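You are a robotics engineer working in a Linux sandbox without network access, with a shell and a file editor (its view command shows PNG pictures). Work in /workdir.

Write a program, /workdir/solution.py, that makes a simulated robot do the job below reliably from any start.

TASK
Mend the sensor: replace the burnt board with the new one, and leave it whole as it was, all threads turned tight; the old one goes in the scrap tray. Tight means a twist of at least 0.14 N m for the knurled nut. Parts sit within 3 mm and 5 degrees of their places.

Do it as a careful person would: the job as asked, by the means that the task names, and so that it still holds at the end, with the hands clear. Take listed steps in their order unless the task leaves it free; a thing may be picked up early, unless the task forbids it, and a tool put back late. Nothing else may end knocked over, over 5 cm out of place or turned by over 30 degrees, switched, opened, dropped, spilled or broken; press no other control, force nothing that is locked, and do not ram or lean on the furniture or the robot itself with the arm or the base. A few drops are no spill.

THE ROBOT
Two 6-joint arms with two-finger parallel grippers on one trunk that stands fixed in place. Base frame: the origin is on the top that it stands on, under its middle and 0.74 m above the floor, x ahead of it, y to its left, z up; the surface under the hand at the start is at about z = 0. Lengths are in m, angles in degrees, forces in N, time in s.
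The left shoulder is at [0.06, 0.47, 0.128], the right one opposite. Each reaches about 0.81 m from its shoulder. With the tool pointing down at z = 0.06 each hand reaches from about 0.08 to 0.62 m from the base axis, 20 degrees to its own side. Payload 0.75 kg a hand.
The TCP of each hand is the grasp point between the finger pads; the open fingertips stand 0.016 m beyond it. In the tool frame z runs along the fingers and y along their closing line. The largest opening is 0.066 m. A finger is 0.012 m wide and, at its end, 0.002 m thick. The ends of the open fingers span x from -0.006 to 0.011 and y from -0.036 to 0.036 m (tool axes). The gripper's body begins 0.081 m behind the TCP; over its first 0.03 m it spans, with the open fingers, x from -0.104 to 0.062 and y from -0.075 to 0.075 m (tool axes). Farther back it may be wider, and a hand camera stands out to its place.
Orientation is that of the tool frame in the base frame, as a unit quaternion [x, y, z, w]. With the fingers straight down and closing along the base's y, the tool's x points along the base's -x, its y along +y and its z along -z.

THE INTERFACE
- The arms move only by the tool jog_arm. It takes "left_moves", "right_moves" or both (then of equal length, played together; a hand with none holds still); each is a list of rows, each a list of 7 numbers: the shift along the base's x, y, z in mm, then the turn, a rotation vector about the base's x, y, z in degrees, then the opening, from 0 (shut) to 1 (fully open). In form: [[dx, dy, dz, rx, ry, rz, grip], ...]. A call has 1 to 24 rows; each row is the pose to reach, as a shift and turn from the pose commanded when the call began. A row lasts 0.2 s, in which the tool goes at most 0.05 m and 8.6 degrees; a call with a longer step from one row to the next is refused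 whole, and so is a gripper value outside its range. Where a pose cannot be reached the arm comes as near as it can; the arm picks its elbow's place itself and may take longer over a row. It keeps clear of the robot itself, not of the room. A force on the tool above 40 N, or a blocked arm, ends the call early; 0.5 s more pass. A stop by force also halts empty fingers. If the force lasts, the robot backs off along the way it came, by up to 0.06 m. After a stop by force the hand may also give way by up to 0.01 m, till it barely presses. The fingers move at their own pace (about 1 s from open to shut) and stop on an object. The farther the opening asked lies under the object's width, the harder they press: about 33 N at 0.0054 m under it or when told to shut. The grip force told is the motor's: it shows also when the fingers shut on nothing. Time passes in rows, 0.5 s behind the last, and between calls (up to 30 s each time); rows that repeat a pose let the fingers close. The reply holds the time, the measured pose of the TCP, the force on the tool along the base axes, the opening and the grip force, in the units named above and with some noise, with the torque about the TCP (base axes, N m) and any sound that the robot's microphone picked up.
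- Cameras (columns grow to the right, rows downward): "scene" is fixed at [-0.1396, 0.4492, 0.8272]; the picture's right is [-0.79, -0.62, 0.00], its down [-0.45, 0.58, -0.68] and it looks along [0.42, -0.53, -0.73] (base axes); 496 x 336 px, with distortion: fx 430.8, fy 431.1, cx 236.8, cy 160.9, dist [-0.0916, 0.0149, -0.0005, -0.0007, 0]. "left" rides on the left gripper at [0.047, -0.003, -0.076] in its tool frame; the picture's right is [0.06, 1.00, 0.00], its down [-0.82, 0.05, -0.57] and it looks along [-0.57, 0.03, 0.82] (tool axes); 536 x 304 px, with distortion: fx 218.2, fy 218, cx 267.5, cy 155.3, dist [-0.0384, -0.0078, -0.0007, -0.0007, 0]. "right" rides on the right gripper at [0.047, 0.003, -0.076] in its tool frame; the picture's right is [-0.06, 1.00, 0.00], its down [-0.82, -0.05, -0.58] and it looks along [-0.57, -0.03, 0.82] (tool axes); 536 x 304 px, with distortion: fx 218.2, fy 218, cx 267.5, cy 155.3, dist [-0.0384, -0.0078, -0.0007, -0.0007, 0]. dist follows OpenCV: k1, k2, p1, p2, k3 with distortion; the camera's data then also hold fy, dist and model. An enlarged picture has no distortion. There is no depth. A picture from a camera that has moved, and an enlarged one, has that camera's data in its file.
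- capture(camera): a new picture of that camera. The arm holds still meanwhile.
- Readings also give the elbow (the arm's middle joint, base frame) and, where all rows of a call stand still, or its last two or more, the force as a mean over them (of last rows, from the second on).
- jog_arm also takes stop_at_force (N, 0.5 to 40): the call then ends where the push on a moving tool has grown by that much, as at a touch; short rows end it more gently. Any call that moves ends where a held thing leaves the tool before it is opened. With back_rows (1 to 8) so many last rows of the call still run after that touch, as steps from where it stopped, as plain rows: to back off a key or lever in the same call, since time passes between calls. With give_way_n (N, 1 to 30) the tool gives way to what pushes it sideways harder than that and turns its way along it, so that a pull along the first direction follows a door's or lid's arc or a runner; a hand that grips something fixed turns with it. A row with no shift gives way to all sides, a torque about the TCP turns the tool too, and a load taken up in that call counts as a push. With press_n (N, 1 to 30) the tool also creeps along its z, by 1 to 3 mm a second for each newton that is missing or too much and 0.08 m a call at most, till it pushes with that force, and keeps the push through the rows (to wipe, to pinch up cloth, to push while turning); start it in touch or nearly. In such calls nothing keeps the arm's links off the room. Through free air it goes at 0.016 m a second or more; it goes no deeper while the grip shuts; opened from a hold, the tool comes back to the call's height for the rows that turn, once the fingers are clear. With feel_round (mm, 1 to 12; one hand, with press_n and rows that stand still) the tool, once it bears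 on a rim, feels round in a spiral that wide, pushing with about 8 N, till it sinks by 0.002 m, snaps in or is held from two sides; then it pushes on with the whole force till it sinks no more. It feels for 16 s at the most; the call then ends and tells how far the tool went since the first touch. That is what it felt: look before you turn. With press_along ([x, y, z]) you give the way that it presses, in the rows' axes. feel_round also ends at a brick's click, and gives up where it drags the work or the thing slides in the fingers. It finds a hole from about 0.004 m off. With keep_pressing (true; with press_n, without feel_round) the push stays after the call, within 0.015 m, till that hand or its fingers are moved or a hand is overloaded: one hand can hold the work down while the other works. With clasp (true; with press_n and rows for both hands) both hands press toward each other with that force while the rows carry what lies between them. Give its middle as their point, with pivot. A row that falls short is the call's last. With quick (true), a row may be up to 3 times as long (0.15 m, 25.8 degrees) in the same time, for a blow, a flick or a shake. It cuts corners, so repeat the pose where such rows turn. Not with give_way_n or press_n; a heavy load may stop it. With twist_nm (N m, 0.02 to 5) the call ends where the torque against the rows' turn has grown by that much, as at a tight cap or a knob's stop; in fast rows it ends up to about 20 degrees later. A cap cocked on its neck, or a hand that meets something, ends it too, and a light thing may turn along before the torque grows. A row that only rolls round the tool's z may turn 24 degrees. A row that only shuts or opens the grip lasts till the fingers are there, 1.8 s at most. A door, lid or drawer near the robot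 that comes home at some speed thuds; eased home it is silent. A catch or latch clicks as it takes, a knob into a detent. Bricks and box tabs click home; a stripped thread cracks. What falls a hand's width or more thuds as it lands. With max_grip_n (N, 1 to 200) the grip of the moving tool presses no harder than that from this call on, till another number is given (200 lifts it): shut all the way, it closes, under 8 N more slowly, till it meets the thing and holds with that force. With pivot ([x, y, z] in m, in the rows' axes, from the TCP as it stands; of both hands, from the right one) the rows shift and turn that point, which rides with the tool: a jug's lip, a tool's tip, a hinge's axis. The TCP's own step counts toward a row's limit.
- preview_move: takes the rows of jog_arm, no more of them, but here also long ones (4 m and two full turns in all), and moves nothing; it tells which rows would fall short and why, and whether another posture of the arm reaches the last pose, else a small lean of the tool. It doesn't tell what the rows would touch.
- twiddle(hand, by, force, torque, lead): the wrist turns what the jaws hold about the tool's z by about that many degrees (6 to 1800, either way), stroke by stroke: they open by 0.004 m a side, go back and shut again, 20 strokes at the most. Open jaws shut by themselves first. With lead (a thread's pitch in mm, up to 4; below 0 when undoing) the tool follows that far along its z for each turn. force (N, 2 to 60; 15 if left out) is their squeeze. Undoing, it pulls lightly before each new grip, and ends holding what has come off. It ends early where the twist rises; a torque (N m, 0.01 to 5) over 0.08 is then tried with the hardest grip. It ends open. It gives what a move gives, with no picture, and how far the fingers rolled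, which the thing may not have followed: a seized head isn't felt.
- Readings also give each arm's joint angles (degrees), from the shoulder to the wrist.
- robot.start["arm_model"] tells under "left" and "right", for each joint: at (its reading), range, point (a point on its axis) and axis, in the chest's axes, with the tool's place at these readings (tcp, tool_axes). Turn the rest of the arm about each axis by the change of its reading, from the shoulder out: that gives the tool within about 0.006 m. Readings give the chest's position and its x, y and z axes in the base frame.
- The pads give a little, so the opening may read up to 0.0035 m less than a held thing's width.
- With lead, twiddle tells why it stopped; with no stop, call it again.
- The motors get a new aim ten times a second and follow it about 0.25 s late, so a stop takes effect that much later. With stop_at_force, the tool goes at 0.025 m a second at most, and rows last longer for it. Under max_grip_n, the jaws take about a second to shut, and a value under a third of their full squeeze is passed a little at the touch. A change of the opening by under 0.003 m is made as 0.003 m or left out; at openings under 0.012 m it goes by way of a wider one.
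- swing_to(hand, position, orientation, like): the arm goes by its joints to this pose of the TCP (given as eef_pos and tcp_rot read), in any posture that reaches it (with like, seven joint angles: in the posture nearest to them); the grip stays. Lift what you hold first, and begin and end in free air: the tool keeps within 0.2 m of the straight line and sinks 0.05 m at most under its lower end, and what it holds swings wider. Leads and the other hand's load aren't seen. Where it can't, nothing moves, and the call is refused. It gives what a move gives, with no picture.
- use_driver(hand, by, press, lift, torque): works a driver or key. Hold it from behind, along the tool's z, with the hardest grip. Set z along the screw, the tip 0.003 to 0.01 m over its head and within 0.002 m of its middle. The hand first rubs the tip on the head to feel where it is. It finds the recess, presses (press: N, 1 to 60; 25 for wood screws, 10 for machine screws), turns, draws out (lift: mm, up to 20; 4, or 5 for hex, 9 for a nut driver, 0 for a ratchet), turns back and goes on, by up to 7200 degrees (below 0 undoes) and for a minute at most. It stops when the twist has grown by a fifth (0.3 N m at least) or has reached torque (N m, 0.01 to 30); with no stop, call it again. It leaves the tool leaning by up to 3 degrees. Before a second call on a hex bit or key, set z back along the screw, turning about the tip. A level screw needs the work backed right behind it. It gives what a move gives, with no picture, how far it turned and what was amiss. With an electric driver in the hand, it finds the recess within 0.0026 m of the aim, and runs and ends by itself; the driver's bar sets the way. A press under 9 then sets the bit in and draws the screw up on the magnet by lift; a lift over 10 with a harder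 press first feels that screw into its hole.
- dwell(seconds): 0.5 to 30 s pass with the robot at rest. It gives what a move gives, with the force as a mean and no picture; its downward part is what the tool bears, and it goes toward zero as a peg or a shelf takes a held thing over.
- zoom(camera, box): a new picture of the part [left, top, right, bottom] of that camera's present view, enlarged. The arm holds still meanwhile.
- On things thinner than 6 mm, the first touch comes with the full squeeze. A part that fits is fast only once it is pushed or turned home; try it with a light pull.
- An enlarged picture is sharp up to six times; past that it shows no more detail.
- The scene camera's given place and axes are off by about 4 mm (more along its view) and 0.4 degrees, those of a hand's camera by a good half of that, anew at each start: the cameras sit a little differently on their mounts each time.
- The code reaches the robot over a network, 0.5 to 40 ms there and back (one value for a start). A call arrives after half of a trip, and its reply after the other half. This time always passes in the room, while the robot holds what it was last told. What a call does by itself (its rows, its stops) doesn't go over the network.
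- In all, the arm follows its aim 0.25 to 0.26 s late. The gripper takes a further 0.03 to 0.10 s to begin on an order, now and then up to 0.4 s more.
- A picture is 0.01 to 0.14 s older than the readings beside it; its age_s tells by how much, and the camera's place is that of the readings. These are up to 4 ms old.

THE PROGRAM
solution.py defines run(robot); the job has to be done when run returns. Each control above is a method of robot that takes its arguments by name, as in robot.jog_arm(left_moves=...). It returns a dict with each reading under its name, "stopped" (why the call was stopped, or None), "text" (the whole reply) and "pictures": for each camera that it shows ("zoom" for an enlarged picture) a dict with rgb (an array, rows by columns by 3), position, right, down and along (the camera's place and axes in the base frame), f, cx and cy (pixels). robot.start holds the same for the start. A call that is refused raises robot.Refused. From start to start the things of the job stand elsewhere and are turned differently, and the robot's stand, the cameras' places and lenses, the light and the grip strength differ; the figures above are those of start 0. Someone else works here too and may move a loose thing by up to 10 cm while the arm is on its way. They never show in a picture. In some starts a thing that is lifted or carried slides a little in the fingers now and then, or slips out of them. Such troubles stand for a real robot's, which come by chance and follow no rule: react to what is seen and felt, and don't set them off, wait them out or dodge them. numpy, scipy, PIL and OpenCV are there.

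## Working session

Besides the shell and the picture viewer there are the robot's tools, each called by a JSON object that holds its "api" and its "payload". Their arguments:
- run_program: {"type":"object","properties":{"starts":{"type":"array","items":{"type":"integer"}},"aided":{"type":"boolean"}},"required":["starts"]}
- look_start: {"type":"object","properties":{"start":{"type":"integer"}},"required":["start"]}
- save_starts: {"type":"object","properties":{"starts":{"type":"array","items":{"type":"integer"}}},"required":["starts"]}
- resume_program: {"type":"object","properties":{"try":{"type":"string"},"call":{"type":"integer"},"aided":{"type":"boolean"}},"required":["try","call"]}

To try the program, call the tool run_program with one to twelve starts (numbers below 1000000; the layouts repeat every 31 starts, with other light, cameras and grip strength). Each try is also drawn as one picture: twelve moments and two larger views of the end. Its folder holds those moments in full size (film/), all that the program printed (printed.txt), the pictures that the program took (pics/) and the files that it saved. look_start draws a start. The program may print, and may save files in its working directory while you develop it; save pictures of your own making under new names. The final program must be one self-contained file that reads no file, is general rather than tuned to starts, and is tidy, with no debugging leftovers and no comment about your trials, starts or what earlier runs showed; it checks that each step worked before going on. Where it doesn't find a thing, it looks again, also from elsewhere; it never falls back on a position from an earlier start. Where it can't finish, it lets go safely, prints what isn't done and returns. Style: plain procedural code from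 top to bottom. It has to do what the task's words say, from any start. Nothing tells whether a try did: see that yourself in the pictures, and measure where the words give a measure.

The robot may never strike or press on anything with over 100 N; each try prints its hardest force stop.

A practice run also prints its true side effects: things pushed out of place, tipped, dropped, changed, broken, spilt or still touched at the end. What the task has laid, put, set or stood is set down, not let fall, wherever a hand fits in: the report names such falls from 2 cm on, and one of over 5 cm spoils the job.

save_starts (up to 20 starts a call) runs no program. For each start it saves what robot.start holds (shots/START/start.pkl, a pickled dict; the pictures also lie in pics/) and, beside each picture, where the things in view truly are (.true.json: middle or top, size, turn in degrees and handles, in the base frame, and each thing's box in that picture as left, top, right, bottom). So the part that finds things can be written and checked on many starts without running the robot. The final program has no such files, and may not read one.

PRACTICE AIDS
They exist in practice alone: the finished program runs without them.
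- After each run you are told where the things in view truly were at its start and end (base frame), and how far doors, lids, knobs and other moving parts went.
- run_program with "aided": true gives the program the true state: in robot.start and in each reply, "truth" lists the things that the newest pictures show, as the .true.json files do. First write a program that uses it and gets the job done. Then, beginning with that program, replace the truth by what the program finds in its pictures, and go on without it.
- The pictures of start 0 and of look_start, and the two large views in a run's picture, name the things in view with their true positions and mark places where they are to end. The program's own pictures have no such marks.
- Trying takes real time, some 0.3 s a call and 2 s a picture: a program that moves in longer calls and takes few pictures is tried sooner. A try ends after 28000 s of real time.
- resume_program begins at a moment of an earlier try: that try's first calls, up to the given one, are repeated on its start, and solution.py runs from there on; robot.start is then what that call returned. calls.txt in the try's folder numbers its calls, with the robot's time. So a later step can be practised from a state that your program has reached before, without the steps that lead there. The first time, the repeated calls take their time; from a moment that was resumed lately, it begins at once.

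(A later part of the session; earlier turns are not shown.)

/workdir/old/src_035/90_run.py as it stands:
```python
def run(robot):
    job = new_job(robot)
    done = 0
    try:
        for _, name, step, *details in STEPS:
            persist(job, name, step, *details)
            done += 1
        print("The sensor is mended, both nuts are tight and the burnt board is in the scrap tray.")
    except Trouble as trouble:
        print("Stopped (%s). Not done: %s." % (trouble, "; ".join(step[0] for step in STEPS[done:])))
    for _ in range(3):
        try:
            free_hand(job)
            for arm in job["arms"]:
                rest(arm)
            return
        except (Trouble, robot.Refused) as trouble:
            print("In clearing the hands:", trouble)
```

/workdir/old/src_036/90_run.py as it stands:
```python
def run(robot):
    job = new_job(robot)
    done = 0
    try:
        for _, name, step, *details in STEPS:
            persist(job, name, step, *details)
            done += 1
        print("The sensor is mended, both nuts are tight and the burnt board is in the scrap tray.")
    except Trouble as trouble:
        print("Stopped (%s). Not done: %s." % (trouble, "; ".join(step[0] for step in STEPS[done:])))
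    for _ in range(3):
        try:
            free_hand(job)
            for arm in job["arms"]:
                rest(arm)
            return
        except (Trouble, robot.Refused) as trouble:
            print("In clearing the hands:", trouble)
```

```bash
cd /workdir && cat src/40_parts.py
```

```text
# ---------------------------------------------------------------- the things of the job

STUD_X, STUD_TOP, BASE_TOP, NUT_SEAT, NUT_LOOSE, TRAY_FLOOR = 38.0, 82.0, 20.0, 67.0, 73.0, 4.0
HOLES = [(3.55, 3.55, 3.55, STUD_X), (3.55, 3.55, 3.55, -STUD_X)]


def kind(shape, colour, patches, **more):
    """colour: hue, its tolerance, and the ranges of saturation and brightness against the table, at the patches.
    A glossy thing has a second such colour, its glare."""
    x, y, z = patches
    return dict(shape=shape, colour=colour, half=(shape[0]["a"], shape[0]["b"]), top=shape[0]["high"],
                patches=np.array([(i * u, j * y, z) for u in x for i in (1, -1) for j in (1, -1)], float), **more)


def plate(half, corner, thick, seat, depth, colour, opening=(), extra=(), **more):
    """A part of the stack; depth is how far above its underside the fingertips take it."""
    return kind([prism(48, half, corner, 0, thick, holes=HOLES + list(opening)), *extra], colour,
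                ((29, 42), 16, thick), seat=seat, x=0, depth=depth, **more)


NUT = kind([prism(9.9, 9.9, 9.9, 2, 13, holes=[(3.2, 3.2, 3.2, 0)])], (175, 180, 0, 0.3, -1.4, 1), ((4.5,), 4.5, 13),
           seat=NUT_LOOSE, depth=5, crisp=0.75)
KINDS = {
    "base": kind([prism(62, 42, 2, 4.5, BASE_TOP, fillet=2)], (175, 50, 0.05, 0.35, -1.5, -0.1), ((25, 55), 35, BASE_TOP)),
    "burnt board": plate(25, 1, 9, 20, 2.5, (315, 35, 0.15, 0.7, -1.5, 0.3), glare=(260, 55, 0.05, 0.2, -0.8, 0.35)),
    "new board": plate(25, 1, 9, 20, 2.5, (233, 25, 0.22, 0.9, -1.5, 0.4)),
    "lamp frame": plate(22, 1, 14, 29, 5, (180, 180, 0, 0.2, -0.35, 1), [(22, 15, 0, 0)]),
    "window": plate(25, 1, 8, 43, 2, (188, 45, 0.07, 0.36, -0.5, 0.8)),
    "gel carrier": plate(22, 1, 8, 51, 2.5, (0, 25, 0.3, 1.5, -1.2, 0.6), extra=[prism(20, 13.5, 3, 8, 19, fillet=2, rims=())]),
    "bezel": plate(25, 4, 8, 59, 2, (185, 20, 0.4, 1.5, -1.8, 0.6), [(22, 15.2, 0, 0)]),
    "near nut": dict(NUT, x=STUD_X),
    "far nut": dict(NUT, x=-STUD_X),
    "scrap tray": kind([prism(75, 50, 8, 0, 25, holes=[(72, 47, 5, 0)], rims=(1,))], (30, 18, 0.35, 1.2, -1.6, 0.4),
                       ((25, 60), 36, 12)),
}
COVER = ["lamp frame", "window", "gel carrier", "bezel"]
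NUTS = ["near nut", "far nut"]
PARTS = ["burnt board", "new board"] + COVER + NUTS
FALLEN = dict(KINDS, window=dict(KINDS["window"], shape=[prism(48, 25, 1, 0, 8, fillet=0.2)]))  # clear: only its outline shows


def sensor_kind(on):
    """The base with these parts and nuts on it, each at its height."""
    shape, face = list(KINDS["base"]["shape"]), KINDS["base"]
    stack = sorted((name for name in on if name not in NUTS), key=on.get)
    for name in stack:
        face = KINDS[name]
        blocks = lifted(face["shape"], face["seat"])
        if name != stack[-1]:
            blocks = [prism(s["a"], s["b"], s["r"], s["low"], s["high"], fillet=s["fillet"], rims=()) for s in blocks]
        shape += blocks
    for name in NUTS:
        x = KINDS[name]["x"]
        if name in on:
            shape += lifted(NUT["shape"], on[name], x)
        else:
            shape.append(prism(2.9, 2.9, 2.9, BASE_TOP, STUD_TOP - 1, x, rims=(1,)))
    seat = face.get("seat", 0)
    return dict(face, shape=shape, patches=face["patches"] + (0, 0, seat), top=face["top"] + seat, box=(62, 42, STUD_TOP))


def box_of(thing):
    return thing.get("box", (*thing["half"], thing["top"]))


def corners(T, thing, margin):
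    a, b, top = box_of(thing)
    a, b = max(a + margin, 38), max(b + margin, 38)
    return apply(T, [(i * a, j * b, z) for i in (1, -1) for j in (1, -1) for z in (0, top)])


# ---------------------------------------------------------------- finding them in a picture

GRID = np.stack([*np.meshgrid(np.arange(0, 500, 5.0), np.arange(-480, 485, 5.0)), np.zeros((193, 100))], -1)
ASKEW = [(0, 0, 0), (12, 25, 0), (12, -25, 0), (25, 42, 0), (25, -42, 0), (10, 0, 12), (10, 0, -12), (28, 0, 32),
         (28, 0, -32), (65, 0, 20), (65, 0, -20), (18, 0, 0), (42, 0, 0), (66, 0, 0)]  # height, lean sideways and lengthways


def table_in(picture):
    """Where the cells of GRID lie in the picture, and which of them it shows."""
    seen = apply(inv(picture["pose"]), GRID)
    pixels = project(picture, seen)
    return pixels, inside(picture, pixels, 2) & (seen[..., 2] > 0) & (norm(seen, axis=-1) < 600) & ~behind_hand(picture, seen)


def overview(job, arm):
    """A whole picture; the table's colour in it becomes the measure for all other colours."""
    picture = take(arm)
    pixels, shown = table_in(picture)
    shown &= (GRID[..., 0] > 60) & (GRID[..., 0] < 400)
    if (shown & job["bare"]).sum() > 300:
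        shown &= job["bare"]
    if shown.sum() > 300:
        picture["table"] = arm["table"] = np.median(sample(picture["rgb"], pixels)[shown], 0)
    return picture


def colours(picture):
    """Hue, saturation and brightness of each pixel, against the table's colour."""
    if "colours" not in picture:
        change = np.log((cv2.blur(picture["rgb"], (3, 3)) + 8.0) / (picture["table"] + 8.0))
        u, v = change @ (1, 0, -1) / np.sqrt(2), change @ (1, -2, 1) / np.sqrt(6)
        picture["colours"] = np.dstack([np.degrees(np.arctan2(v, u)), np.hypot(u, v), change.mean(2)]).astype(np.float32)
    return picture["colours"]


def likeness(picture, poses, thing):
    """For each pose (camera frame), the share of the thing's patches that have its colour."""
    h, s, b = colours(picture).transpose(2, 0, 1)
    fits = np.zeros(h.shape, bool)
    for hue, tolerance, pale, rich, dark, bright in (thing[key] for key in ("colour", "glare") if key in thing):
        fits |= (abs(wrap(h - hue)) <= tolerance) & (s >= pale) & (s <= rich) & (b >= dark) & (b <= bright)
    pixels = project(picture, thing["patches"] @ poses[:, :3, :3].transpose(0, 2, 1) + poses[:, None, :3, 3])
    u, v = np.round(pixels).astype(int).clip(0, (fits.shape[1] - 1, fits.shape[0] - 1)).transpose(2, 0, 1)
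    return np.where(inside(picture, pixels), fits[v, u], 0.3).mean(1)


def fit(picture, guess, thing, spread):
    """Fits the thing's edges near the guess. A knurled rim is never crisp, and the score allows for that."""
    spread = np.array(spread, float) * (1, 1, 1, 1, 1, 0.02 if thing["half"][0] == thing["half"][1] else 1)
    found = match(picture, guess, thing["shape"], spread)
    found["score"] /= thing.get("crisp", 1)
    return found


def stood(found, point=None):
    """The pose that was found, made level about this point of the thing."""
    point = pose(found["middle"] if point is None else point)
    return levelled(found["pose"] @ point) @ inv(point)


def candidates(picture, thing, fell_at=None, possible=lambda P: True):
    """Where in a whole picture the thing may be: (score, pose), the best first.
    It is taken to stand on the table or, if it fell, to lie near that place in one of the ways of ASKEW."""
    a, b = thing["half"]
    rim, normals = outline(a, b, a if a == b else 0, a / 4)
    points, tangents = np.c_[rim, np.full(len(rim), thing["top"])], np.c_[-normals[:, 1], normals[:, 0], 0 * rim[:, 0]]
    seen = apply(inv(picture["pose"]), GRID + (0, 0, thing["top"]))
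    shown = inside(picture, project(picture, seen)) & (seen[..., 2] > 0) & (norm(seen, axis=-1) < 560)
    ways, spread, count, least = ASKEW[:1], (4, 4, 5, 2.5, 2.5, 5), 4, 0.45
    if fell_at is not None:
        shown &= norm(GRID[..., :2] - fell_at[:2, 3], axis=-1) < 170
        ways, spread, count, least = ASKEW, (4, 4, 8, 6, 6, 5), 10, 0.8
        if a == b:
            ways, spread, count, least = [way for way in ASKEW if not any(way[1:])], (4, 4, 8, 1, 1, 5), 6, 0.7
    trials = []
    for height, *lean in ways:
        for yaw in range(0, 1 if a == b else 180, 10):
            places = np.tile(flat(0, 0, height, yaw) @ pose(turn=(*lean, 0)), (shown.sum(), 1, 1))
            places[:, :2, 3] = GRID[shown][:, :2]
            poses = inv(picture["pose"]) @ places
            alike = likeness(picture, poses, thing)
            keep = np.flatnonzero(alike > least)
            scores = support(picture, poses[keep], points, tangents, 4) * alike[keep]
            trials += [(scores[k], places[keep[k]]) for k in np.argsort(-scores)[:40] if scores[k] > 0.25]
    tried, results = [], []
    for score, place in sorted(trials, key=lambda trial: -trial[0]):
        if len(tried) < count and all(norm(place[:3, 2:] @ (120, 1) - other) > b for other in tried) and possible(place):
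            tried.append(place[:3, 2:] @ (120, 1))
            found = fit(picture, place, thing, spread)
            alike = min(1, likeness(picture, found["seen"][None], thing)[0] / (least + 0.15))
            whole = len(edges(dict(picture, width=200), found["seen"], thing["shape"])[0]) + 1
            merit = found["score"] * alike * np.sqrt(found["points"] / whole) * (0.6 + 0.4 * score)
            results.append((merit, levelled(found["pose"], 0) if fell_at is None else found["pose"]))
    return sorted(((merit, P) for merit, P in results if merit > 0.3 and possible(P)), key=lambda result: -result[0])


def chart(job, picture):
    """Enters the bare table that a whole picture shows into the map, and what it sees there from straight above."""
    pixels, shown = table_in(picture)
    image = cv2.GaussianBlur(np.log(picture["rgb"].astype(np.float32) + 8), (0, 0), 1.2)
    uneven = cv2.morphologyEx(image, cv2.MORPH_GRADIENT, np.ones((3, 3))).max(2)
    _, saturation, brightness = sample(colours(picture), pixels).transpose(2, 0, 1)
    bare = shown & (saturation < 0.07) & (brightness > -0.7) & (sample(uneven, pixels) < 0.07)
    steep = norm(GRID[..., :2] - picture["pose"][:2, 3], axis=-1) < 0.9 * picture["pose"][2, 3]
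    tips = project(picture, apply(inv(picture["mount"]), (10, 0, TIP)))
    job["bare"] = np.where(shown & steep & (pixels[..., 1] < tips[1] - 8), bare, job["bare"] | bare)
```

```bash
cd /workdir && cat src/50_moves.py
```

```text
# ---------------------------------------------------------------- getting about

CLEAR = 105.0  # fingertips at this height pass over the sensor, also with a load
REACH = 540.0  # from a shoulder, with the fingers down
STATIONS = [(250, 150), (300, 90), (230, 280)]  # where the hands look round, each on its own side


def hand_at(P, x=0.0, y=0.0, z=0.0):
    """The tool's pose with its fingertips at this point of the frame P."""
    return P @ flat(x, y, z + TIP) @ DOWN


def to_shoulder(arm, T):
    return arm["points"][0, :2] - T[:2, 3]


def reaches(arm, T):
    return norm(to_shoulder(arm, T)) <= REACH


def radial(arm, T):
    """The level frame at T whose x points to the arm's shoulder."""
    x, y = to_shoulder(arm, T)
    return flat(*T[:3, 3], np.degrees(np.arctan2(y, x)))


def facing(arm, T):
    """T or T turned by half a turn: the one that suits the wrist and keeps the gripper's body off the trunk."""
    def merit(U):
        return U[:3, 0] @ radial(arm, U)[:3, 0] + min(0, norm(apply(U, (-100, 0, 0))[:2]) - 85) / 15

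    return max((T, T @ flat(0, 0, 0, 180)), key=merit)


def within_reach(arm, goal):
    """The goal, drawn toward the shoulder and turned a little if need be."""
    for back in range(0, 200, 10):
        for turn in (0, 20, -20):
            T = pose(back * radial(arm, goal)[:3, 0]) @ goal @ flat(0, 0, 0, turn)
            if joints_for(arm, T) is not None:
                return T
    raise Trouble("a place is out of the %s arm's reach" % arm["side"])


def travel(arm, goal, opening=None):
    """Goes to the goal; unless that is close by, at a height that clears everything."""
    here = tool(arm)
    way = gap(here, goal)
    stations = [(goal, opening)]
    if norm(way[:2]) > 45 or abs(way[5]) > 15:
        stations = [(within_reach(arm, raised(T, CLEAR + TIP - T[2, 3])), fingers)
                    for T, fingers in ((here, None), (goal, opening)) if T[2, 3] < CLEAR + TIP - 6] + stations
    for station, fingers in stations:
        if go(arm, station, opening=fingers):
            raise Trouble("the %s arm was stopped on its way" % arm["side"])


def rest(arm):
    if not arm["resting"]:
        travel(arm, with_wrist(arm, hand_at(flat(300, 1.02 * arm["points"][0, 1]), z=265), 0), OPENING)
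        arm["resting"] = True


def use(job, arm):
    """Makes this the working arm, with the other one out of its way."""
    for other in job["arms"]:
        if other is not arm:
            rest(other)
    arm["resting"] = False
    job["arm"] = arm
    return arm


def arm_for(job, *names):
    """The arm that reaches the first of these things and, if one does, the others too; gauged on first use."""
    def cost(arm):
        far = [norm(to_shoulder(arm, job["places"][name])) for name in names if name in job["places"]]
        return max(far[0], REACH), max(far) > REACH, max(far) - 40 * (arm is job["arm"])

    arm = use(job, min(job["arms"], key=cost))
    if not arm["views"]:
        learn_arm(job, arm, names[0])
    return arm


# ---------------------------------------------------------------- looking

def forms(job, name):
    """What the thing may look like: the sensor with and without the part that is in doubt."""
    if name != "sensor":
        return [KINDS[name]]
    doubt = job["doubt"]
    return [sensor_kind(job["on"])] + ([sensor_kind({**job["on"], doubt: KINDS[doubt]["seat"]})] if doubt else [])


def seat_of(job, name):
    """The pose of a part or nut on the sensor."""
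    return job["places"]["sensor"] @ flat(KINDS[name]["x"], 0, job["on"].get(name, KINDS[name]["seat"]))


def in_tray(job, P):
    return np.all(abs(apply(inv(job["places"]["scrap tray"]), P[:3, 3])[:2]) < (40, 28))


def ground(job, name, P):
    """The height of what the thing stands on at P."""
    return TRAY_FLOOR if name != "scrap tray" and in_tray(job, P) else 0.0


def lies_flat(job, name, P):
    return tilt_of(P) < 5 and abs(P[2, 3] - ground(job, name, P)) < 6


def look_round(job, arm, x, y, count=6):
    """Whole pictures to all sides from high above this place."""
    station = within_reach(arm, hand_at(radial(arm, flat(np.clip(x, 220, 330), y)), z=255))
    travel(arm, with_wrist(arm, station, 180 / count - 180), OPENING)
    pictures = []
    for turn in [0] + [360 / count] * (count - 1):
        roll(arm, turn, OPENING)
        arm["aligned"] = arm["aligned"] or find_mount(arm)
        pictures.append(overview(job, arm))
    return pictures


def clashes(job, points, but):
    """Tells whether any of the points lies in the table, the sensor or a part, but for the named ones."""
    others = [(job["places"]["sensor"], KINDS["base"])]
    for part in PARTS:
        if part not in but and (part in job["on"] or part in job["places"]):
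            others.append((seat_of(job, part) if part in job["on"] else job["places"][part], KINDS[part]))
    for T, thing in others:
        x, y, z = apply(inv(T), points).T
        if np.any((box_distance(x, y, *thing["half"]) < 0) & (z < thing["top"])):
            return True
    return points[:, 2].min() < -3


def fits_in(job, name, P):
    (a, b), thick = KINDS[name]["half"], KINDS[name]["top"]
    points = [(i * a, j * b, thick / 2) for i in (-0.85, -0.4, 0, 0.4, 0.85) for j in (-0.7, 0, 0.7)]
    return not clashes(job, apply(P, points), [name] + NUTS)


def may_lean(job, name, P):
    """Tells whether a part at P is off the table, or so near another thing that it may lean on that."""
    if name not in PARTS:
        return False
    rim = outline(*np.add(KINDS[name]["half"], 4), 10, 6)[0]
    return not lies_flat(job, name, P) or clashes(job, apply(P, np.c_[rim, np.full(len(rim), 4)]), [name])


def distinct(job, name, found, least):
    """The best of these (score, pose) that lie apart, each turned the way nearest to the thing's last pose."""
    places = []
    for score, P in sorted(found, key=lambda c: -c[0]):
        if score > least and P[0, 3] < 450 and norm(P[:2, 3]) > 75 and all(norm(gap(P, other)[:2]) > 45 for other in places):
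            turned = abs(wrap(yaw_of(P) - yaw_of(job["places"].get(name, P)))) > 90
            places.append(P @ flat(0, 0, 0, 180 * turned))
    return places[:3]


def best_places(job, name, pictures):
    """The likeliest places of the thing on the table in these pictures."""
    others = [other for other in job["places"] if other not in (name, "scrap tray", *job["on"])]

    def vacant(P):
        return all(norm(gap(P, job["places"][other])[:2]) > (35 if other == "sensor" else 15) for other in others)

    found = [c for picture in pictures for form in forms(job, name) for c in candidates(picture, form, None, vacant)]
    return distinct(job, name, found, 0.33 if name == "window" else 0.44)


def next_station(arm):
    x, y = STATIONS[arm["surveys"] % len(STATIONS)]
    arm["surveys"] += 1
    return x, y * np.sign(arm["points"][0, 1])


def survey(job, names):
    """Looks round with both hands, each time from other stations, and notes where the named things seem to be."""
    pictures = [picture for arm in job["arms"] for picture in look_round(job, use(job, arm), *next_station(arm), 4)]
    for name in names:
        for P in best_places(job, name, pictures)[:1]:
            job["places"][name] = P


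def map_table(job, arm, x, y):
    for picture in look_round(job, arm, x, y):
        chart(job, picture)


def examine(job, arm, name, P, spread):
    """An enlarged picture of the thing near P, and the best fit of it."""
    shapes = forms(job, name)
    picture = take(arm, corners(P, shapes[0], 6 + 2 * spread[0]))
    return picture, max((fit(picture, P, form, spread) for form in shapes), key=lambda found: found["score"])


def confirm(job, arm, name, P, close):
    """Looks at the thing from above, then from close by. Returns its pose and the last picture, or None."""
    thing, floor, rough = forms(job, name)[0], ground(job, name, P), not arm["views"]
    P, top = levelled(P, floor), box_of(thing)[2]
    views = [(32, max(top + 50, 110), (7, 7, 7, 3, 3, 3) if rough else (6, 6, 2.5, 1.2, 1.2, 4), np.inf),
             (20, max(top + 14, 50), (1.5, 1.5, 1.5, 0.8, 0.8, 1), 4)]
    least = 0.5
    for back, height, spread, leeway in views[:1 + close]:
        frame_ = radial(arm, P) if name in NUTS else facing(arm, P)
        travel(arm, within_reach(arm, hand_at(frame_, back, 0, height)), OPENING)
        picture, found = examine(job, arm, name, P, spread)
        if (found["score"] < least or tilt_of(found["pose"]) > (11 if rough else 5)
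                or abs(found["pose"][2, 3] - floor) > (25 if rough else 6) or norm(gap(P, stood(found))[:2]) > leeway):
            return None
        P, least = stood(found), max(least, 0.75 * min(found["score"], 0.9))
    return P, picture


def confirm_askew(job, arm, name, P):
    """Likewise for a part that has fallen onto something, and may lie high or lean; two views have to agree."""
    thing, lean = FALLEN[name], 0.2 if name in NUTS else 1
    for back, height, spread in ((40, 140, (5, 5, 7, 5 * lean, 5 * lean, 4)), (0, CLEAR, (2, 2, 3, 3 * lean, 3 * lean, 1.5))):
        frame_ = radial(arm, P) if name in NUTS else facing(arm, levelled(P))
        travel(arm, within_reach(arm, hand_at(frame_, back, 0, max(height - P[2, 3], height - 55))), OPENING)
        picture = take(arm, corners(P, thing, 16))
        tried = [P] + [levelled(P, z) @ pose(turn=(*turn, 0)) for z, *turn in ASKEW[:3] if back and name not in NUTS]
        found = max((fit(picture, guess, thing, spread) for guess in tried), key=lambda found: found["score"])
        change, P = norm(gap(P, found["pose"])), found["pose"]
        if found["score"] < 0.6 or not fits_in(job, name, P):
            return None
    if change > 8 or tilt_of(P) > 48 or likeness(picture, found["seen"][None], thing)[0] < 0.7:
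        return None
    return P if tilt_of(P) > 4 and name not in NUTS else stood(found), picture


def view_stud(job, arm, name, rise=2):
    """A picture from close above a nut's stud, and the sensor as it shows there."""
    picture = take(arm, corners(seat_of(job, name), NUT, 0))
    return picture, fit(picture, job["places"]["sensor"], sensor_kind(job["on"]), (2.5, 2.5, rise, 0.8, 0.8, 2))


def watch_nut(job, arm, name):
    """From close above, notes anew where the sensor stands and how high the nut is.
    If the nut is seen, returns the line of sight to the middle of its top."""
    picture, found = view_stud(job, arm, name)
    if found["score"] < 0.55 or tilt_of(found["pose"]) > 4:
        raise Trouble("the sensor no longer stands where it did")
    stud = found["pose"] @ flat(KINDS[name]["x"], 0)
    job["places"]["sensor"] = stood(found, (KINDS[name]["x"], 0, STUD_TOP))
    nut = fit(picture, stud @ flat(0, 0, job["on"].get(name, NUT_SEAT + 3)), NUT, (0.15, 0.15, 2.5, 0.1, 0.1, 1))
    if nut["score"] < 0.65:  # a loose nut has play on its stud
        nut = max(nut, fit(picture, stud @ flat(0, 0, NUT_LOOSE), NUT, (0.9, 0.9, 1, 0.5, 0.5, 1)),
                  key=lambda found: found["score"])
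    height = (inv(stud) @ nut["pose"])[2, 3]
    if nut["score"] < 0.5 or not NUT_SEAT - 4 < height < NUT_LOOSE + 4:
        return None
    job["on"][name], eye = height, picture["pose"][:3, 3]
    return eye, apply(nut["pose"], (0, 0, NUT["top"])) - eye


def settle_doubt(job, arm, picture):
    """Makes out whether the part in doubt is on the sensor: a plate from this picture, a nut from closer by."""
    name, seat = job["doubt"], seat_of(job, job["doubt"])
    if name in NUTS:
        travel(arm, hand_at(levelled(pose(seat[:3, 3]) @ flat(0, 0, 0, yaw_of(tool(arm))), 0), z=96))
        watch_nut(job, arm, name)
    else:
        found = fit(picture, seat, KINDS[name], (0.5, 0.5, 1.5, 1, 1, 1))
        sensor = inv(picture["pose"]) @ job["places"]["sensor"]
        beneath, itself = (likeness(picture, sensor[None], form)[0] for form in forms(job, "sensor"))
        if found["score"] > 0.55 and norm(gap(seat, found["pose"])[:3]) < 3.5 and itself > beneath - 0.4:
            job["on"][name] = KINDS[name]["seat"]
    job["doubt"] = None


def guesses(job, arm, name):
    """Places to look for the thing: where it was, then round about, then all round, and last on top of things."""
    last = job["places"][name]
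    yield last
    travel(arm, within_reach(arm, hand_at(radial(arm, levelled(last, 0)), 70, 0, 200)), OPENING)
    pictures = [overview(job, arm)]
    yield from best_places(job, name, pictures)
    pictures += look_round(job, arm, *last[:2, 3])
    yield from best_places(job, name, pictures[1:])
    if name in PARTS:
        found = [candidates(picture, FALLEN[name], last, lambda P: fits_in(job, name, P)) for picture in pictures]
        yield from distinct(job, name, sum(found, []), 0.33)


def locate(job, arm, name, close=True):
    """Finds the thing afresh; failing that, looks from everywhere for the next try. The hand stays above it."""
    for guess in guesses(job, arm, name):
        if norm(to_shoulder(arm, guess)) > REACH + 25:
            continue
        result = confirm_askew(job, arm, name, guess) if may_lean(job, name, guess) else confirm(job, arm, name, guess, close)
        if result:
            job["places"][name], job["seen by"][name] = result[0], arm["side"]
            if name == "sensor" and job["doubt"]:
                settle_doubt(job, arm, result[1])
            return job["places"][name]
    survey(job, [name])
    raise Trouble("the %s is not where it was" % name)


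def learn_arm(job, arm, name):
    """Finds the offsets of the arm's joints from several views of one thing."""
    P = locate(job, arm, name, close=False)
    low = 0.7 * (STUD_TOP - box_of(forms(job, name)[0])[2])
    spread = (5, 5, 7, 3, 3, 3)
    for turn, lean, back, height in ((0, 0, 35, 125), (0, 0, 45, 185), (40, 0, 45, 135), (-40, 0, 45, 135),
                                     (0, -20, 25, 135), (0, 0, 25, 108)):
        view = facing(arm, P) @ flat(0, 0, 0, turn) @ flat(back, 0, height - low + TIP) @ pose(turn=(0, lean, 0)) @ DOWN
        go(arm, within_reach(arm, view))
        picture, found = examine(job, arm, name, P, spread)
        if found["score"] > 0.5:
            P, spread = levelled(calibrate(arm, picture, found), 0), (3, 3, 3, 1.5, 1.5, 1.5)
    if len(arm["views"]) < 4:
        arm["views"], arm["offset"] = [], np.zeros(6)
        raise Trouble("the %s arm could not get its bearings" % arm["side"])
    job["places"][name], job["seen by"][name] = P, None


def glance(job, arm, name):
    """Past the held thing, from one side or the other, makes sure that the sensor or tray stands where it was seen."""
    P, thing = job["places"][name], forms(job, name)[0]
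    views = [hand_at(facing(arm, P), 20, y, CLEAR + 10) for y in (100, -100)]
    for view in sorted(views, key=lambda T: abs(T[0, 3] - 240)):
        if 110 < view[0, 3] < 390:
            travel(arm, within_reach(arm, view))
            found = fit(take(arm, corners(P, thing, 10)), P, thing, (2, 2, 1.5, 0.8, 0.8, 1.5))
            if found["score"] > 0.52 and norm(gap(P, stood(found))[:2]) < (4.5 if name == "sensor" else 12):
                return
    raise Trouble("the %s no longer stands where it did" % name)


def free_spot(job, arms, name):
    """A place for the thing on bare table, near the sensor, that these arms can reach."""
    taken = np.full(GRID.shape[:2], 999.0)
    for other, P in job["places"].items():
        if other != name and other not in job["on"]:
            local = apply(inv(P), GRID)
            half = (72, 52) if other == "sensor" else KINDS[other]["half"]
            taken = np.minimum(taken, box_distance(local[..., 0], local[..., 1], *half))
    blots = ndimage.label(~job["bare"], np.ones((3, 3)))[0]
    strange = ((blots > 0) & (np.bincount(blots.ravel())[blots] > 6) & (taken > 20)) | (norm(GRID, axis=-1) < 60)
    open_ = 5 * ndimage.distance_transform_edt(~np.pad(strange, 1, constant_values=True))[1:-1, 1:-1]
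    regions = ndimage.label(open_ > 22)[0]
    open_ = open_ * (regions == np.bincount(regions[regions > 0]).argmax())
    room = np.minimum(open_, taken)

    def at(values, points):
        return ndimage.map_coordinates(values, ((points - GRID[0, 0, :2]) / 5).T[::-1], order=1)

    cells = GRID[::2, ::2, :2].reshape(-1, 2)
    for arm in arms:
        far = norm(cells - arm["points"][0, :2], axis=1)
        cells = cells[(far > 230) & (far < REACH - (8 if len(arms) > 1 else 30)) & (cells[:, 0] >= 90)]
    detour = norm(cells - job["places"]["sensor"][:2, 3], axis=1)
    for other in job["arms"]:  # the strip where one hand can pass a board to the other is kept free
        if len(arms) == 1 and other is not arms[0] and not reaches(other, job["places"]["sensor"]):
            detour += 4 * np.maximum(0, REACH + 50 - norm(cells - other["points"][0, :2], axis=1))
    toward = arms[0]["points"][0, :2] - cells
    length, width = (0, 42) if name in NUTS else (27, 52)
    best = (np.inf, None)
    for turn in range(-60, 61, 15):
        yaws = np.arctan2(toward[:, 1], toward[:, 0]) + np.radians(turn)
        along = np.c_[np.cos(yaws), np.sin(yaws)]
        lack = np.maximum(width - np.min([at(room, cells + k * length * along) for k in (-1, 0, 1)], 0), 0)
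        for x, y, need in [(0, 50, 30), (0, -50, 30), (-55, 0, 62), (55, 0, 55)][:2 + len(arms)]:  # the gripper's body
            lack = np.maximum(lack, 0.7 * (need - at(open_, cells + x * along + y * along[:, ::-1] * (-1, 1))))
        cost = detour + 0.7 * abs(turn) + 25 * lack
        k = cost.argmin()
        if cost[k] < best[0] and lack[k] < 18:
            best = (cost[k], flat(*cells[k], 0, np.degrees(yaws[k])))
    if best[1] is None:
        if not arms[0]["held"]:
            map_table(job, arms[0], *next_station(arms[0]))
        raise Trouble("there is no room on the table for the %s" % name)
    return best[1]
```

```bash
cd /workdir && cat src/60_job.py src/90_run.py
```

```text
# ---------------------------------------------------------------- handling

GRIP = 30.0  # N
GRIPS = [(22, 3, 0), (9, 3, 0), (11, 24, 60), (11, -20, -60)]  # spare opening; place along a plate; turn about a nut
NUT_OPENING = 32.0
NUT_LEVEL = 74.5  # the fingertips' height when they turn a nut: on its side, but above the gel
STROKE = 165.0  # the wrist rolls between minus and plus this
TIGHT = 0.28  # N m as read, which leaves the required 0.14 a margin for the wrist's friction


def come_down(arm, goal, opening):
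    """Lowers the open fingers round a thing."""
    travel(arm, goal @ flat(0, 0, -22), opening)
    settle(arm, goal @ flat(0, 0, -18), 1.5, 4, 1.5, 4)
    blocked = go(arm, goal, 7, free=False) or gap(goal, tool(arm))[2] > 4.5 and arm["force"][2] > 9
    if not blocked:
        settle(arm, goal, 1.0, 1.0, 1.2, 5)
    if blocked or gap(goal, tool(arm))[2] > 3.5:
        raise Trouble("the fingers met something on their way down")
    relax(arm)


def shut_on(arm, name):
    set_fingers(arm, 0, max_grip_n=GRIP)
    if not -4 < arm["width"] - 2 * KINDS[name]["half"][1] < 2:
        raise Trouble("the fingers did not get the %s" % name)


def hold(job, arm, name, P):
    """Notes that the thing at P is now in the fingers, which centre it."""
    grasp = inv(tool(arm)) @ P
    grasp[1, 3] = 0
    arm["held"] = dict(name=name, width=arm["width"], grasp=grasp, cover=KINDS[name]["shape"])
    job["on"].pop(name, None)
    job.update(fallen=None, misses=0)


def grips_on(job, arm, name, P, anywhere=False):
    """The tool's pose and opening for each of the GRIPS that leaves the fingers room."""
    thing, grips = KINDS[name], []
    for spare, along, turn in GRIPS:
        if name in NUTS:
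            goal = hand_at(P @ flat(0, 0, 0, yaw_of(radial(arm, P)) - yaw_of(P) + turn), 3, 0, thing["depth"])
        else:
            goal = hand_at(facing(arm, P), along, 0, thing["depth"])
        opening = min(OPENING, 2 * thing["half"][1] + spare)
        fingers = [(x, side * (opening / 2 + 2 + 0.45 * up), TIP - up) for x in (-5, 12) for side in (1, -1) for up in (0, 8, 15)]
        if anywhere or not clashes(job, apply(goal, fingers), [name]):
            grips.append((goal, opening))
    return grips


def draw_clear(job, arm, name, P):
    """With both fingertips on a plate that lies too close to something, slides it to where it can be gripped."""
    for shift in ((0, 25), (0, -25), (35, 0), (-35, 0), (30, 25), (30, -25), (-30, 25), (-30, -25)):
        there = P @ flat(*shift)
        if fits_in(job, name, there) and grips_on(job, arm, name, there):
            goal = hand_at(facing(arm, P @ flat(0, 0, 0, 90)), 3, 0, KINDS[name]["top"])
            come_down(arm, raised(goal, 2), 55)
            go(arm, raised(goal, -3), 2, free=False)
            go(arm, raised(there @ inv(P) @ goal, -3), 3, free=False)
            go(arm, raised(tool(arm), 30), 10, free=False)
            job["places"][name] = there
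            return
    raise Trouble("there is no room for the fingers beside the %s" % name)


def pick(job, arm, name, P):
    """Takes the thing up from P; after a miss, with another grip. Tells whether it is held."""
    grips, level = grips_on(job, arm, name, P, name in job["on"]), lies_flat(job, name, P)
    job["misses"] += 1
    if not grips and level and name not in NUTS and job["misses"] % 3:
        draw_clear(job, arm, name, P)
        return False
    grips = grips or grips_on(job, arm, name, P, True)[1:]
    goal, opening = grips[(job["misses"] - 1) % len(grips)]
    come_down(arm, goal, opening)
    shut_on(arm, name)
    hold(job, arm, name, P @ flat(0, 0, 0, yaw_of(goal) - yaw_of(P)))
    go(arm, raised(tool(arm), 15 if level else max(15, STUD_TOP + 6 - P[2, 3])), 6, free=False)
    return True


def measure_grasp(arm):
    """Sees how the thing sits in the fingers. Tells whether that could be made out."""
    held = arm["held"]
    thing, guess = KINDS[held["name"]], tool(arm) @ held["grasp"]
    picture = dict(take(arm, corners(guess, thing, 6)), of_held=True)
    for spread in ((1.5, 0.7, 1.5, 1.5, 2.5, 1.5), (5, 1, 4, 2, 10, 2)):
        found = fit(picture, guess, thing, spread)
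        if found["score"] > (0.35 if held["name"] in NUTS else 0.6):
            held["grasp"] = inv(tool(arm)) @ found["pose"]
            return True
    return False


def load_to(arm, P):
    """The tool's pose that brings the held thing to P."""
    return P @ inv(arm["held"]["grasp"])


def let_go(job, arm):
    held, arm["held"] = arm["held"], None
    job["places"][held["name"]] = levelled(tool(arm) @ held["grasp"])
    relax(arm)
    set_fingers(arm, min(OPENING, arm["width"] + 10))
    go(arm, raised(tool(arm), 30), 10)


def set_down(job, arm, P):
    """Lowers the held thing till it stands at P, and lets go."""
    travel(arm, load_to(arm, raised(P, 40)))
    measure_grasp(arm)
    go(arm, load_to(arm, raised(P, 12)), 12)
    stopped = go(arm, load_to(arm, raised(P, -1.5)), 4, free=False)
    if stopped or gap(load_to(arm, P), tool(arm))[2] > 5:
        job["bare"] &= norm(GRID[..., :2] - P[:2, 3], axis=-1) > 40
        raise Trouble("the %s met something where it was to be set down" % arm["held"]["name"])
    let_go(job, arm)


def put_on_studs(job, arm):
    """Threads the held part onto both studs, or the held nut onto its stud, and sets it down there."""
    name = arm["held"]["name"]
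    glance(job, arm, "sensor")
    seat = seat_of(job, name)
    seat = levelled(pose(seat[:3, 3] - job["places"]["sensor"][:3, 3]) @ facing(arm, job["places"]["sensor"]))
    clear = STUD_TOP - KINDS[name]["seat"]
    for dx, dy in ((0, 0), (0, 0), (1.2, 0), (-1.2, 0), (0, 1.2), (0, -1.2)):
        aim = seat @ flat(dx, dy)
        travel(arm, load_to(arm, raised(aim, clear + 14)))
        if not measure_grasp(arm):
            raise Trouble("it can't be seen how the %s sits in the fingers" % name)
        entry = load_to(arm, raised(aim, clear))
        go(arm, swung_up(arm, entry, 5), 5)
        settle(arm, swung_up(arm, entry, 4), 0.6, 1.5, 1.2, 8)
        swing_down(arm, entry[2, 3] - 7)
        measure_grasp(arm)
        now = tool(arm) @ arm["held"]["grasp"]
        if gap(aim, now)[2] < clear - 3 and tilt_of(now) < 6:
            go(arm, load_to(arm, raised(aim, -5)), 5, free=False)
            if abs(gap(load_to(arm, aim), tool(arm))[2]) < 4.3:
                job["doubt"] = name
                return let_go(job, arm)
        go(arm, raised(tool(arm), gap(tool(arm), entry)[2] + 10), 5, free=False)
    raise Trouble("the %s does not go onto the studs" % name)


# ---------------------------------------------------------------- the nuts

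def at_nut(job, arm, name, angle):
    """The tool's pose for turning the nut, with the wrist at this roll."""
    level = NUT_LEVEL + np.clip(job["on"][name] - NUT_SEAT, 0, NUT_LOOSE - NUT_SEAT) / 2
    return with_wrist(arm, hand_at(job["places"]["sensor"], KINDS[name]["x"], 0, level), angle)


def grip_nut(job, arm, name, angle):
    """Rolls the wrist to this angle, clear of the gel, then centres on the nut as it is seen and grips it."""
    goal = at_nut(job, arm, name, angle)
    afar = norm(gap(tool(arm), goal)[:3]) > 9
    if not afar:
        set_fingers(arm, NUT_OPENING)
    travel(arm, with_wrist(arm, raised(goal, 22 if afar else 12), wrist(arm)), NUT_OPENING)
    roll(arm, angle - wrist(arm), NUT_OPENING)
    if afar:
        watch_nut(job, arm, name)
        come_down(arm, at_nut(job, arm, name, angle), NUT_OPENING)
    else:
        go(arm, goal, 6)
    for allowed in (1.1, 1.1, 1.6, 2.5):
        watch_nut(job, arm, name)
        goal = at_nut(job, arm, name, angle)
        settle(arm, goal, 0.8, 1.3, 1.3, 8)
        shut_on(arm, name)
        if norm(gap(tool(arm), goal)[:2]) < allowed:
            return
        relax(arm)
        set_fingers(arm, NUT_OPENING)
    raise Trouble("the fingers do not come to the middle of the %s" % name)


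def pull_off(job, arm, name):
    """Pulls lightly on the gripped nut. If it rises and the sensor stays, takes it off; else gives way again."""
    before, seat, height = tool(arm), seat_of(job, name), job["on"][name]
    hold(job, arm, name, before @ DOWN @ flat(0, 0, seat[2, 3] - height + NUT_LOOSE - before[2, 3]))
    for aim in (9, 12):
        if gap(before, tool(arm))[2] < 6:
            go(arm, raised(before, aim), 4, free=False)
    found = view_stud(job, arm, name, 4)[1]
    risen = gap(seat, found["pose"] @ flat(KINDS[name]["x"], 0, height))[2]
    if found["score"] > 0.5 and risen < min(3.5, gap(before, tool(arm))[2] - 3):
        go(arm, raised(before, 22), 5, free=False)
        return True
    arm["held"], job["on"][name] = None, height
    go(arm, before, 4, free=False)
    relax(arm)
    return False


def unscrew(job, arm, name):
    """Turns the nut back, stroke by stroke, till it comes off its stud."""
    job["tightened"].discard(name)
    for _ in range(14):
        grip_nut(job, arm, name, -STROKE)
        bear_down(arm, 1)
        if roll(arm, 2 * STROKE, 0):
            raise Trouble("the hand was stopped in turning the %s" % name)
        relax(arm)
        job["on"][name] += STROKE / 180
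        if job["on"][name] > NUT_LOOSE and pull_off(job, arm, name):
            return
    raise Trouble("the %s does not come off" % name)


def twist(arm):
    return abs(arm["reply"][arm["side"] + "_torque"][2])


def seated(job, arm, name):
    """Tells whether the nut is down on the bezel, by where lines of sight from two sides cross."""
    lines, way = [], -np.copysign(1, wrist(arm))
    for turn in (0, 180, -120, 60):
        if len(lines) < 2:
            roll(arm, way * turn, NUT_OPENING)
            lines += filter(None, [watch_nut(job, arm, name)])
    if len(lines) < 2:
        return False
    (eye, sight), (other_eye, other_sight) = lines
    share = np.linalg.lstsq(np.c_[sight, -other_sight], other_eye - eye, rcond=None)[0][0]
    job["on"][name] = eye[2] + share * sight[2] - NUT["top"]
    return job["on"][name] < NUT_SEAT + 3


def twist_home(arm):
    """Turns on by small steps. Tells whether the twist has reached TIGHT with the nut still fully in the fingers."""
    bear_down(arm, 5)
    for _ in range(12):
        if wrist(arm) < -STROKE - 2 or roll(arm, -4, 0) or arm["width"] < 2 * NUT["half"][1] - 4.5:
            return False
        if twist(arm) >= TIGHT:
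            return True
    return False


def tighten(job, name):
    """Turns the nut down till it proves tight in two grips running, and sees that it then sits on the bezel."""
    arm = arm_for(job, "sensor")
    if job["seen by"].get("sensor") != arm["side"]:
        locate(job, arm, "sensor")
    for _ in range(16):
        grip_nut(job, arm, name, STROKE)
        was_tight = name in job["tightened"]
        job["tightened"].discard(name)
        if not was_tight:
            bear_down(arm, 5)
        if was_tight or roll(arm, -2 * STROKE, 0, 23 if job["on"][name] > NUT_SEAT + 3 else 12, twist_nm=0.1):
            if twist_home(arm):
                job["tightened"].add(name)
        relax(arm)
        job["on"][name] = max(job["on"][name] - (STROKE - wrist(arm)) / 360, NUT_SEAT)
        if was_tight and name in job["tightened"]:
            set_fingers(arm, NUT_OPENING)
            go(arm, raised(tool(arm), 14), 7)
            if seated(job, arm, name):
                job["seen by"].pop("sensor")  # the twist may have turned it
                return True
            break
    raise Trouble("the %s is not down and tight" % name)


# ---------------------------------------------------------------- the job

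def lies_in(job, name, goal):
    P = job["places"][name]
    return lies_flat(job, name, P) and goal == ("scrap tray" if in_tray(job, P) else "table")


def advance(job, name, goal):
    """Carries the thing one stage toward the goal: table, sensor or scrap tray. True once it is seen to be there."""
    if job["doubt"]:
        locate(job, arm_for(job, "sensor"), "sensor")
    source = "sensor" if name in job["on"] else name
    if job["fallen"] != name:
        if source == goal:
            return True
        if source == name and lies_in(job, name, goal):
            locate(job, arm_for(job, name), name, close=False)
            return lies_in(job, name, goal)
    arm = arm_for(job, source, goal)
    direct = goal != "table" and reaches(arm, job["places"][goal])
    if direct and job["seen by"].get(goal) != arm["side"]:
        locate(job, arm, goal)
    P = locate(job, arm, source)
    if not direct:
        chart(job, overview(job, arm))
        spot = free_spot(job, [arm] + [other for other in job["arms"] if other is not arm and goal != "table"], name)
    if source == "sensor" and name in NUTS:
        unscrew(job, arm, name)
    elif not pick(job, arm, name, seat_of(job, name) if source == "sensor" else P):
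        return False
    if not direct:
        set_down(job, arm, spot)
    elif goal == "sensor":
        put_on_studs(job, arm)
    else:
        glance(job, arm, goal)
        set_down(job, arm, raised(facing(arm, job["places"][goal]), TRAY_FLOOR))
    return False


def free_hand(job):
    """Sets down whatever the working hand holds, opens it and lifts it clear."""
    arm = job["arm"]
    relax(arm)
    if arm["held"]:
        name = arm["held"]["name"]
        go(arm, within_reach(arm, raised(tool(arm), max(5, CLEAR + TIP - tool(arm)[2, 3]))), 6, free=False)
        set_down(job, arm, free_spot(job, [arm], name))
    elif tool(arm)[2, 3] < CLEAR + TIP:
        set_fingers(arm, min(OPENING, arm["width"] + 10))
        go(arm, within_reach(arm, raised(tool(arm), CLEAR + TIP - tool(arm)[2, 3])), 10)


def persist(job, step, name, *details):
    """Repeats a step on a thing till it tells that it is done; after a mishap it starts from what is seen."""
    for mishaps in range(7):
        try:
            if mishaps:
                free_hand(job)
            for _ in range(5):
                if step(job, name, *details):
                    return
            raise Trouble("the %s does not get there" % name)
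        except (Trouble, job["robot"].Refused) as trouble:
            print("Trying again:", trouble)
            job["seen by"].clear()
            job["fallen"] = name if isinstance(trouble, Slip) else None
            if name in PARTS:
                if isinstance(trouble, Slip) or name not in job["places"]:
                    job["places"][name] = levelled(tool(job["arm"]) @ DOWN, 0)
                if reaches(job["arm"], job["places"]["sensor"]):
                    job["on"].pop(name, None)
                    job["doubt"] = name
    raise Trouble("too many mishaps with the %s" % name)


def get_bearings(job, name):
    """Finds the named thing, the new board and the tray, and maps the bare table round the first."""
    wanted = (name, "new board", "scrap tray")
    survey(job, wanted)
    for thing in wanted:
        if thing not in job["places"]:
            raise Trouble("the %s is not to be seen" % thing)
    map_table(job, arm_for(job, name), *job["places"][name][:2, 3])
    return True


def fasten(job, name):
    """Brings the nut onto its stud, if it is not there, and turns it tight."""
    return advance(job, name, "sensor") and tighten(job, name)


def new_job(robot):
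    arms = [new_arm(robot, side) for side in ("left", "right")]
    return {
        "robot": robot,
        "arms": arms,
        "arm": arms[0],  # the one at work
        "on": {name: KINDS[name]["seat"] for name in ["burnt board"] + COVER} | dict.fromkeys(NUTS, NUT_SEAT),
        "doubt": None,  # a part of which it is not known whether it is on the sensor
        "tightened": set(NUTS),
        "places": {},  # where each thing was last seen or put
        "seen by": {},  # and by which arm
        "bare": np.zeros(GRID.shape[:2], bool),  # the cells of GRID with nothing on them
        "fallen": None,  # a part that has slipped and is not yet taken up again
        "misses": 0,  # grips that have failed in a row
    }


def mend(job):
    persist(job, get_bearings, "sensor")
    for name in NUTS + COVER[::-1]:
        persist(job, advance, name, "table")
    persist(job, advance, "burnt board", "scrap tray")
    for name in ["new board"] + COVER:
        persist(job, advance, name, "sensor")
    for name in NUTS:
        persist(job, fasten, name)
    persist(job, fasten, NUTS[0])  # tightening the second nut may have eased the first


def not_done(job):
    """What the job still lacks, by what was last seen and felt."""
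    lacks = ["the %s is not on the sensor" % name for name in ["new board"] + COVER + NUTS if name not in job["on"]]
    lacks += ["the %s is not tight" % name for name in NUTS if name in job["on"] and name not in job["tightened"]]
    if not ("burnt board" in job["places"] and "burnt board" not in job["on"] and lies_in(job, "burnt board", "scrap tray")):
        lacks.append("the burnt board is not in the scrap tray")
    return lacks


def clear_hands(job):
    for _ in range(3):
        try:
            free_hand(job)
            for arm in job["arms"]:
                rest(arm)
            return
        except (Trouble, job["robot"].Refused) as trouble:
            print("In clearing the hands:", trouble)


def run(robot):
    job = new_job(robot)
    try:
        mend(job)
        print("The sensor is mended, both nuts are tight and the burnt board is in the scrap tray.")
    except Exception as trouble:
        print("Stopped: %s. Not done: %s." % (trouble, "; ".join(not_done(job)) or "the last check of the nuts"))
    clear_hands(job)
```

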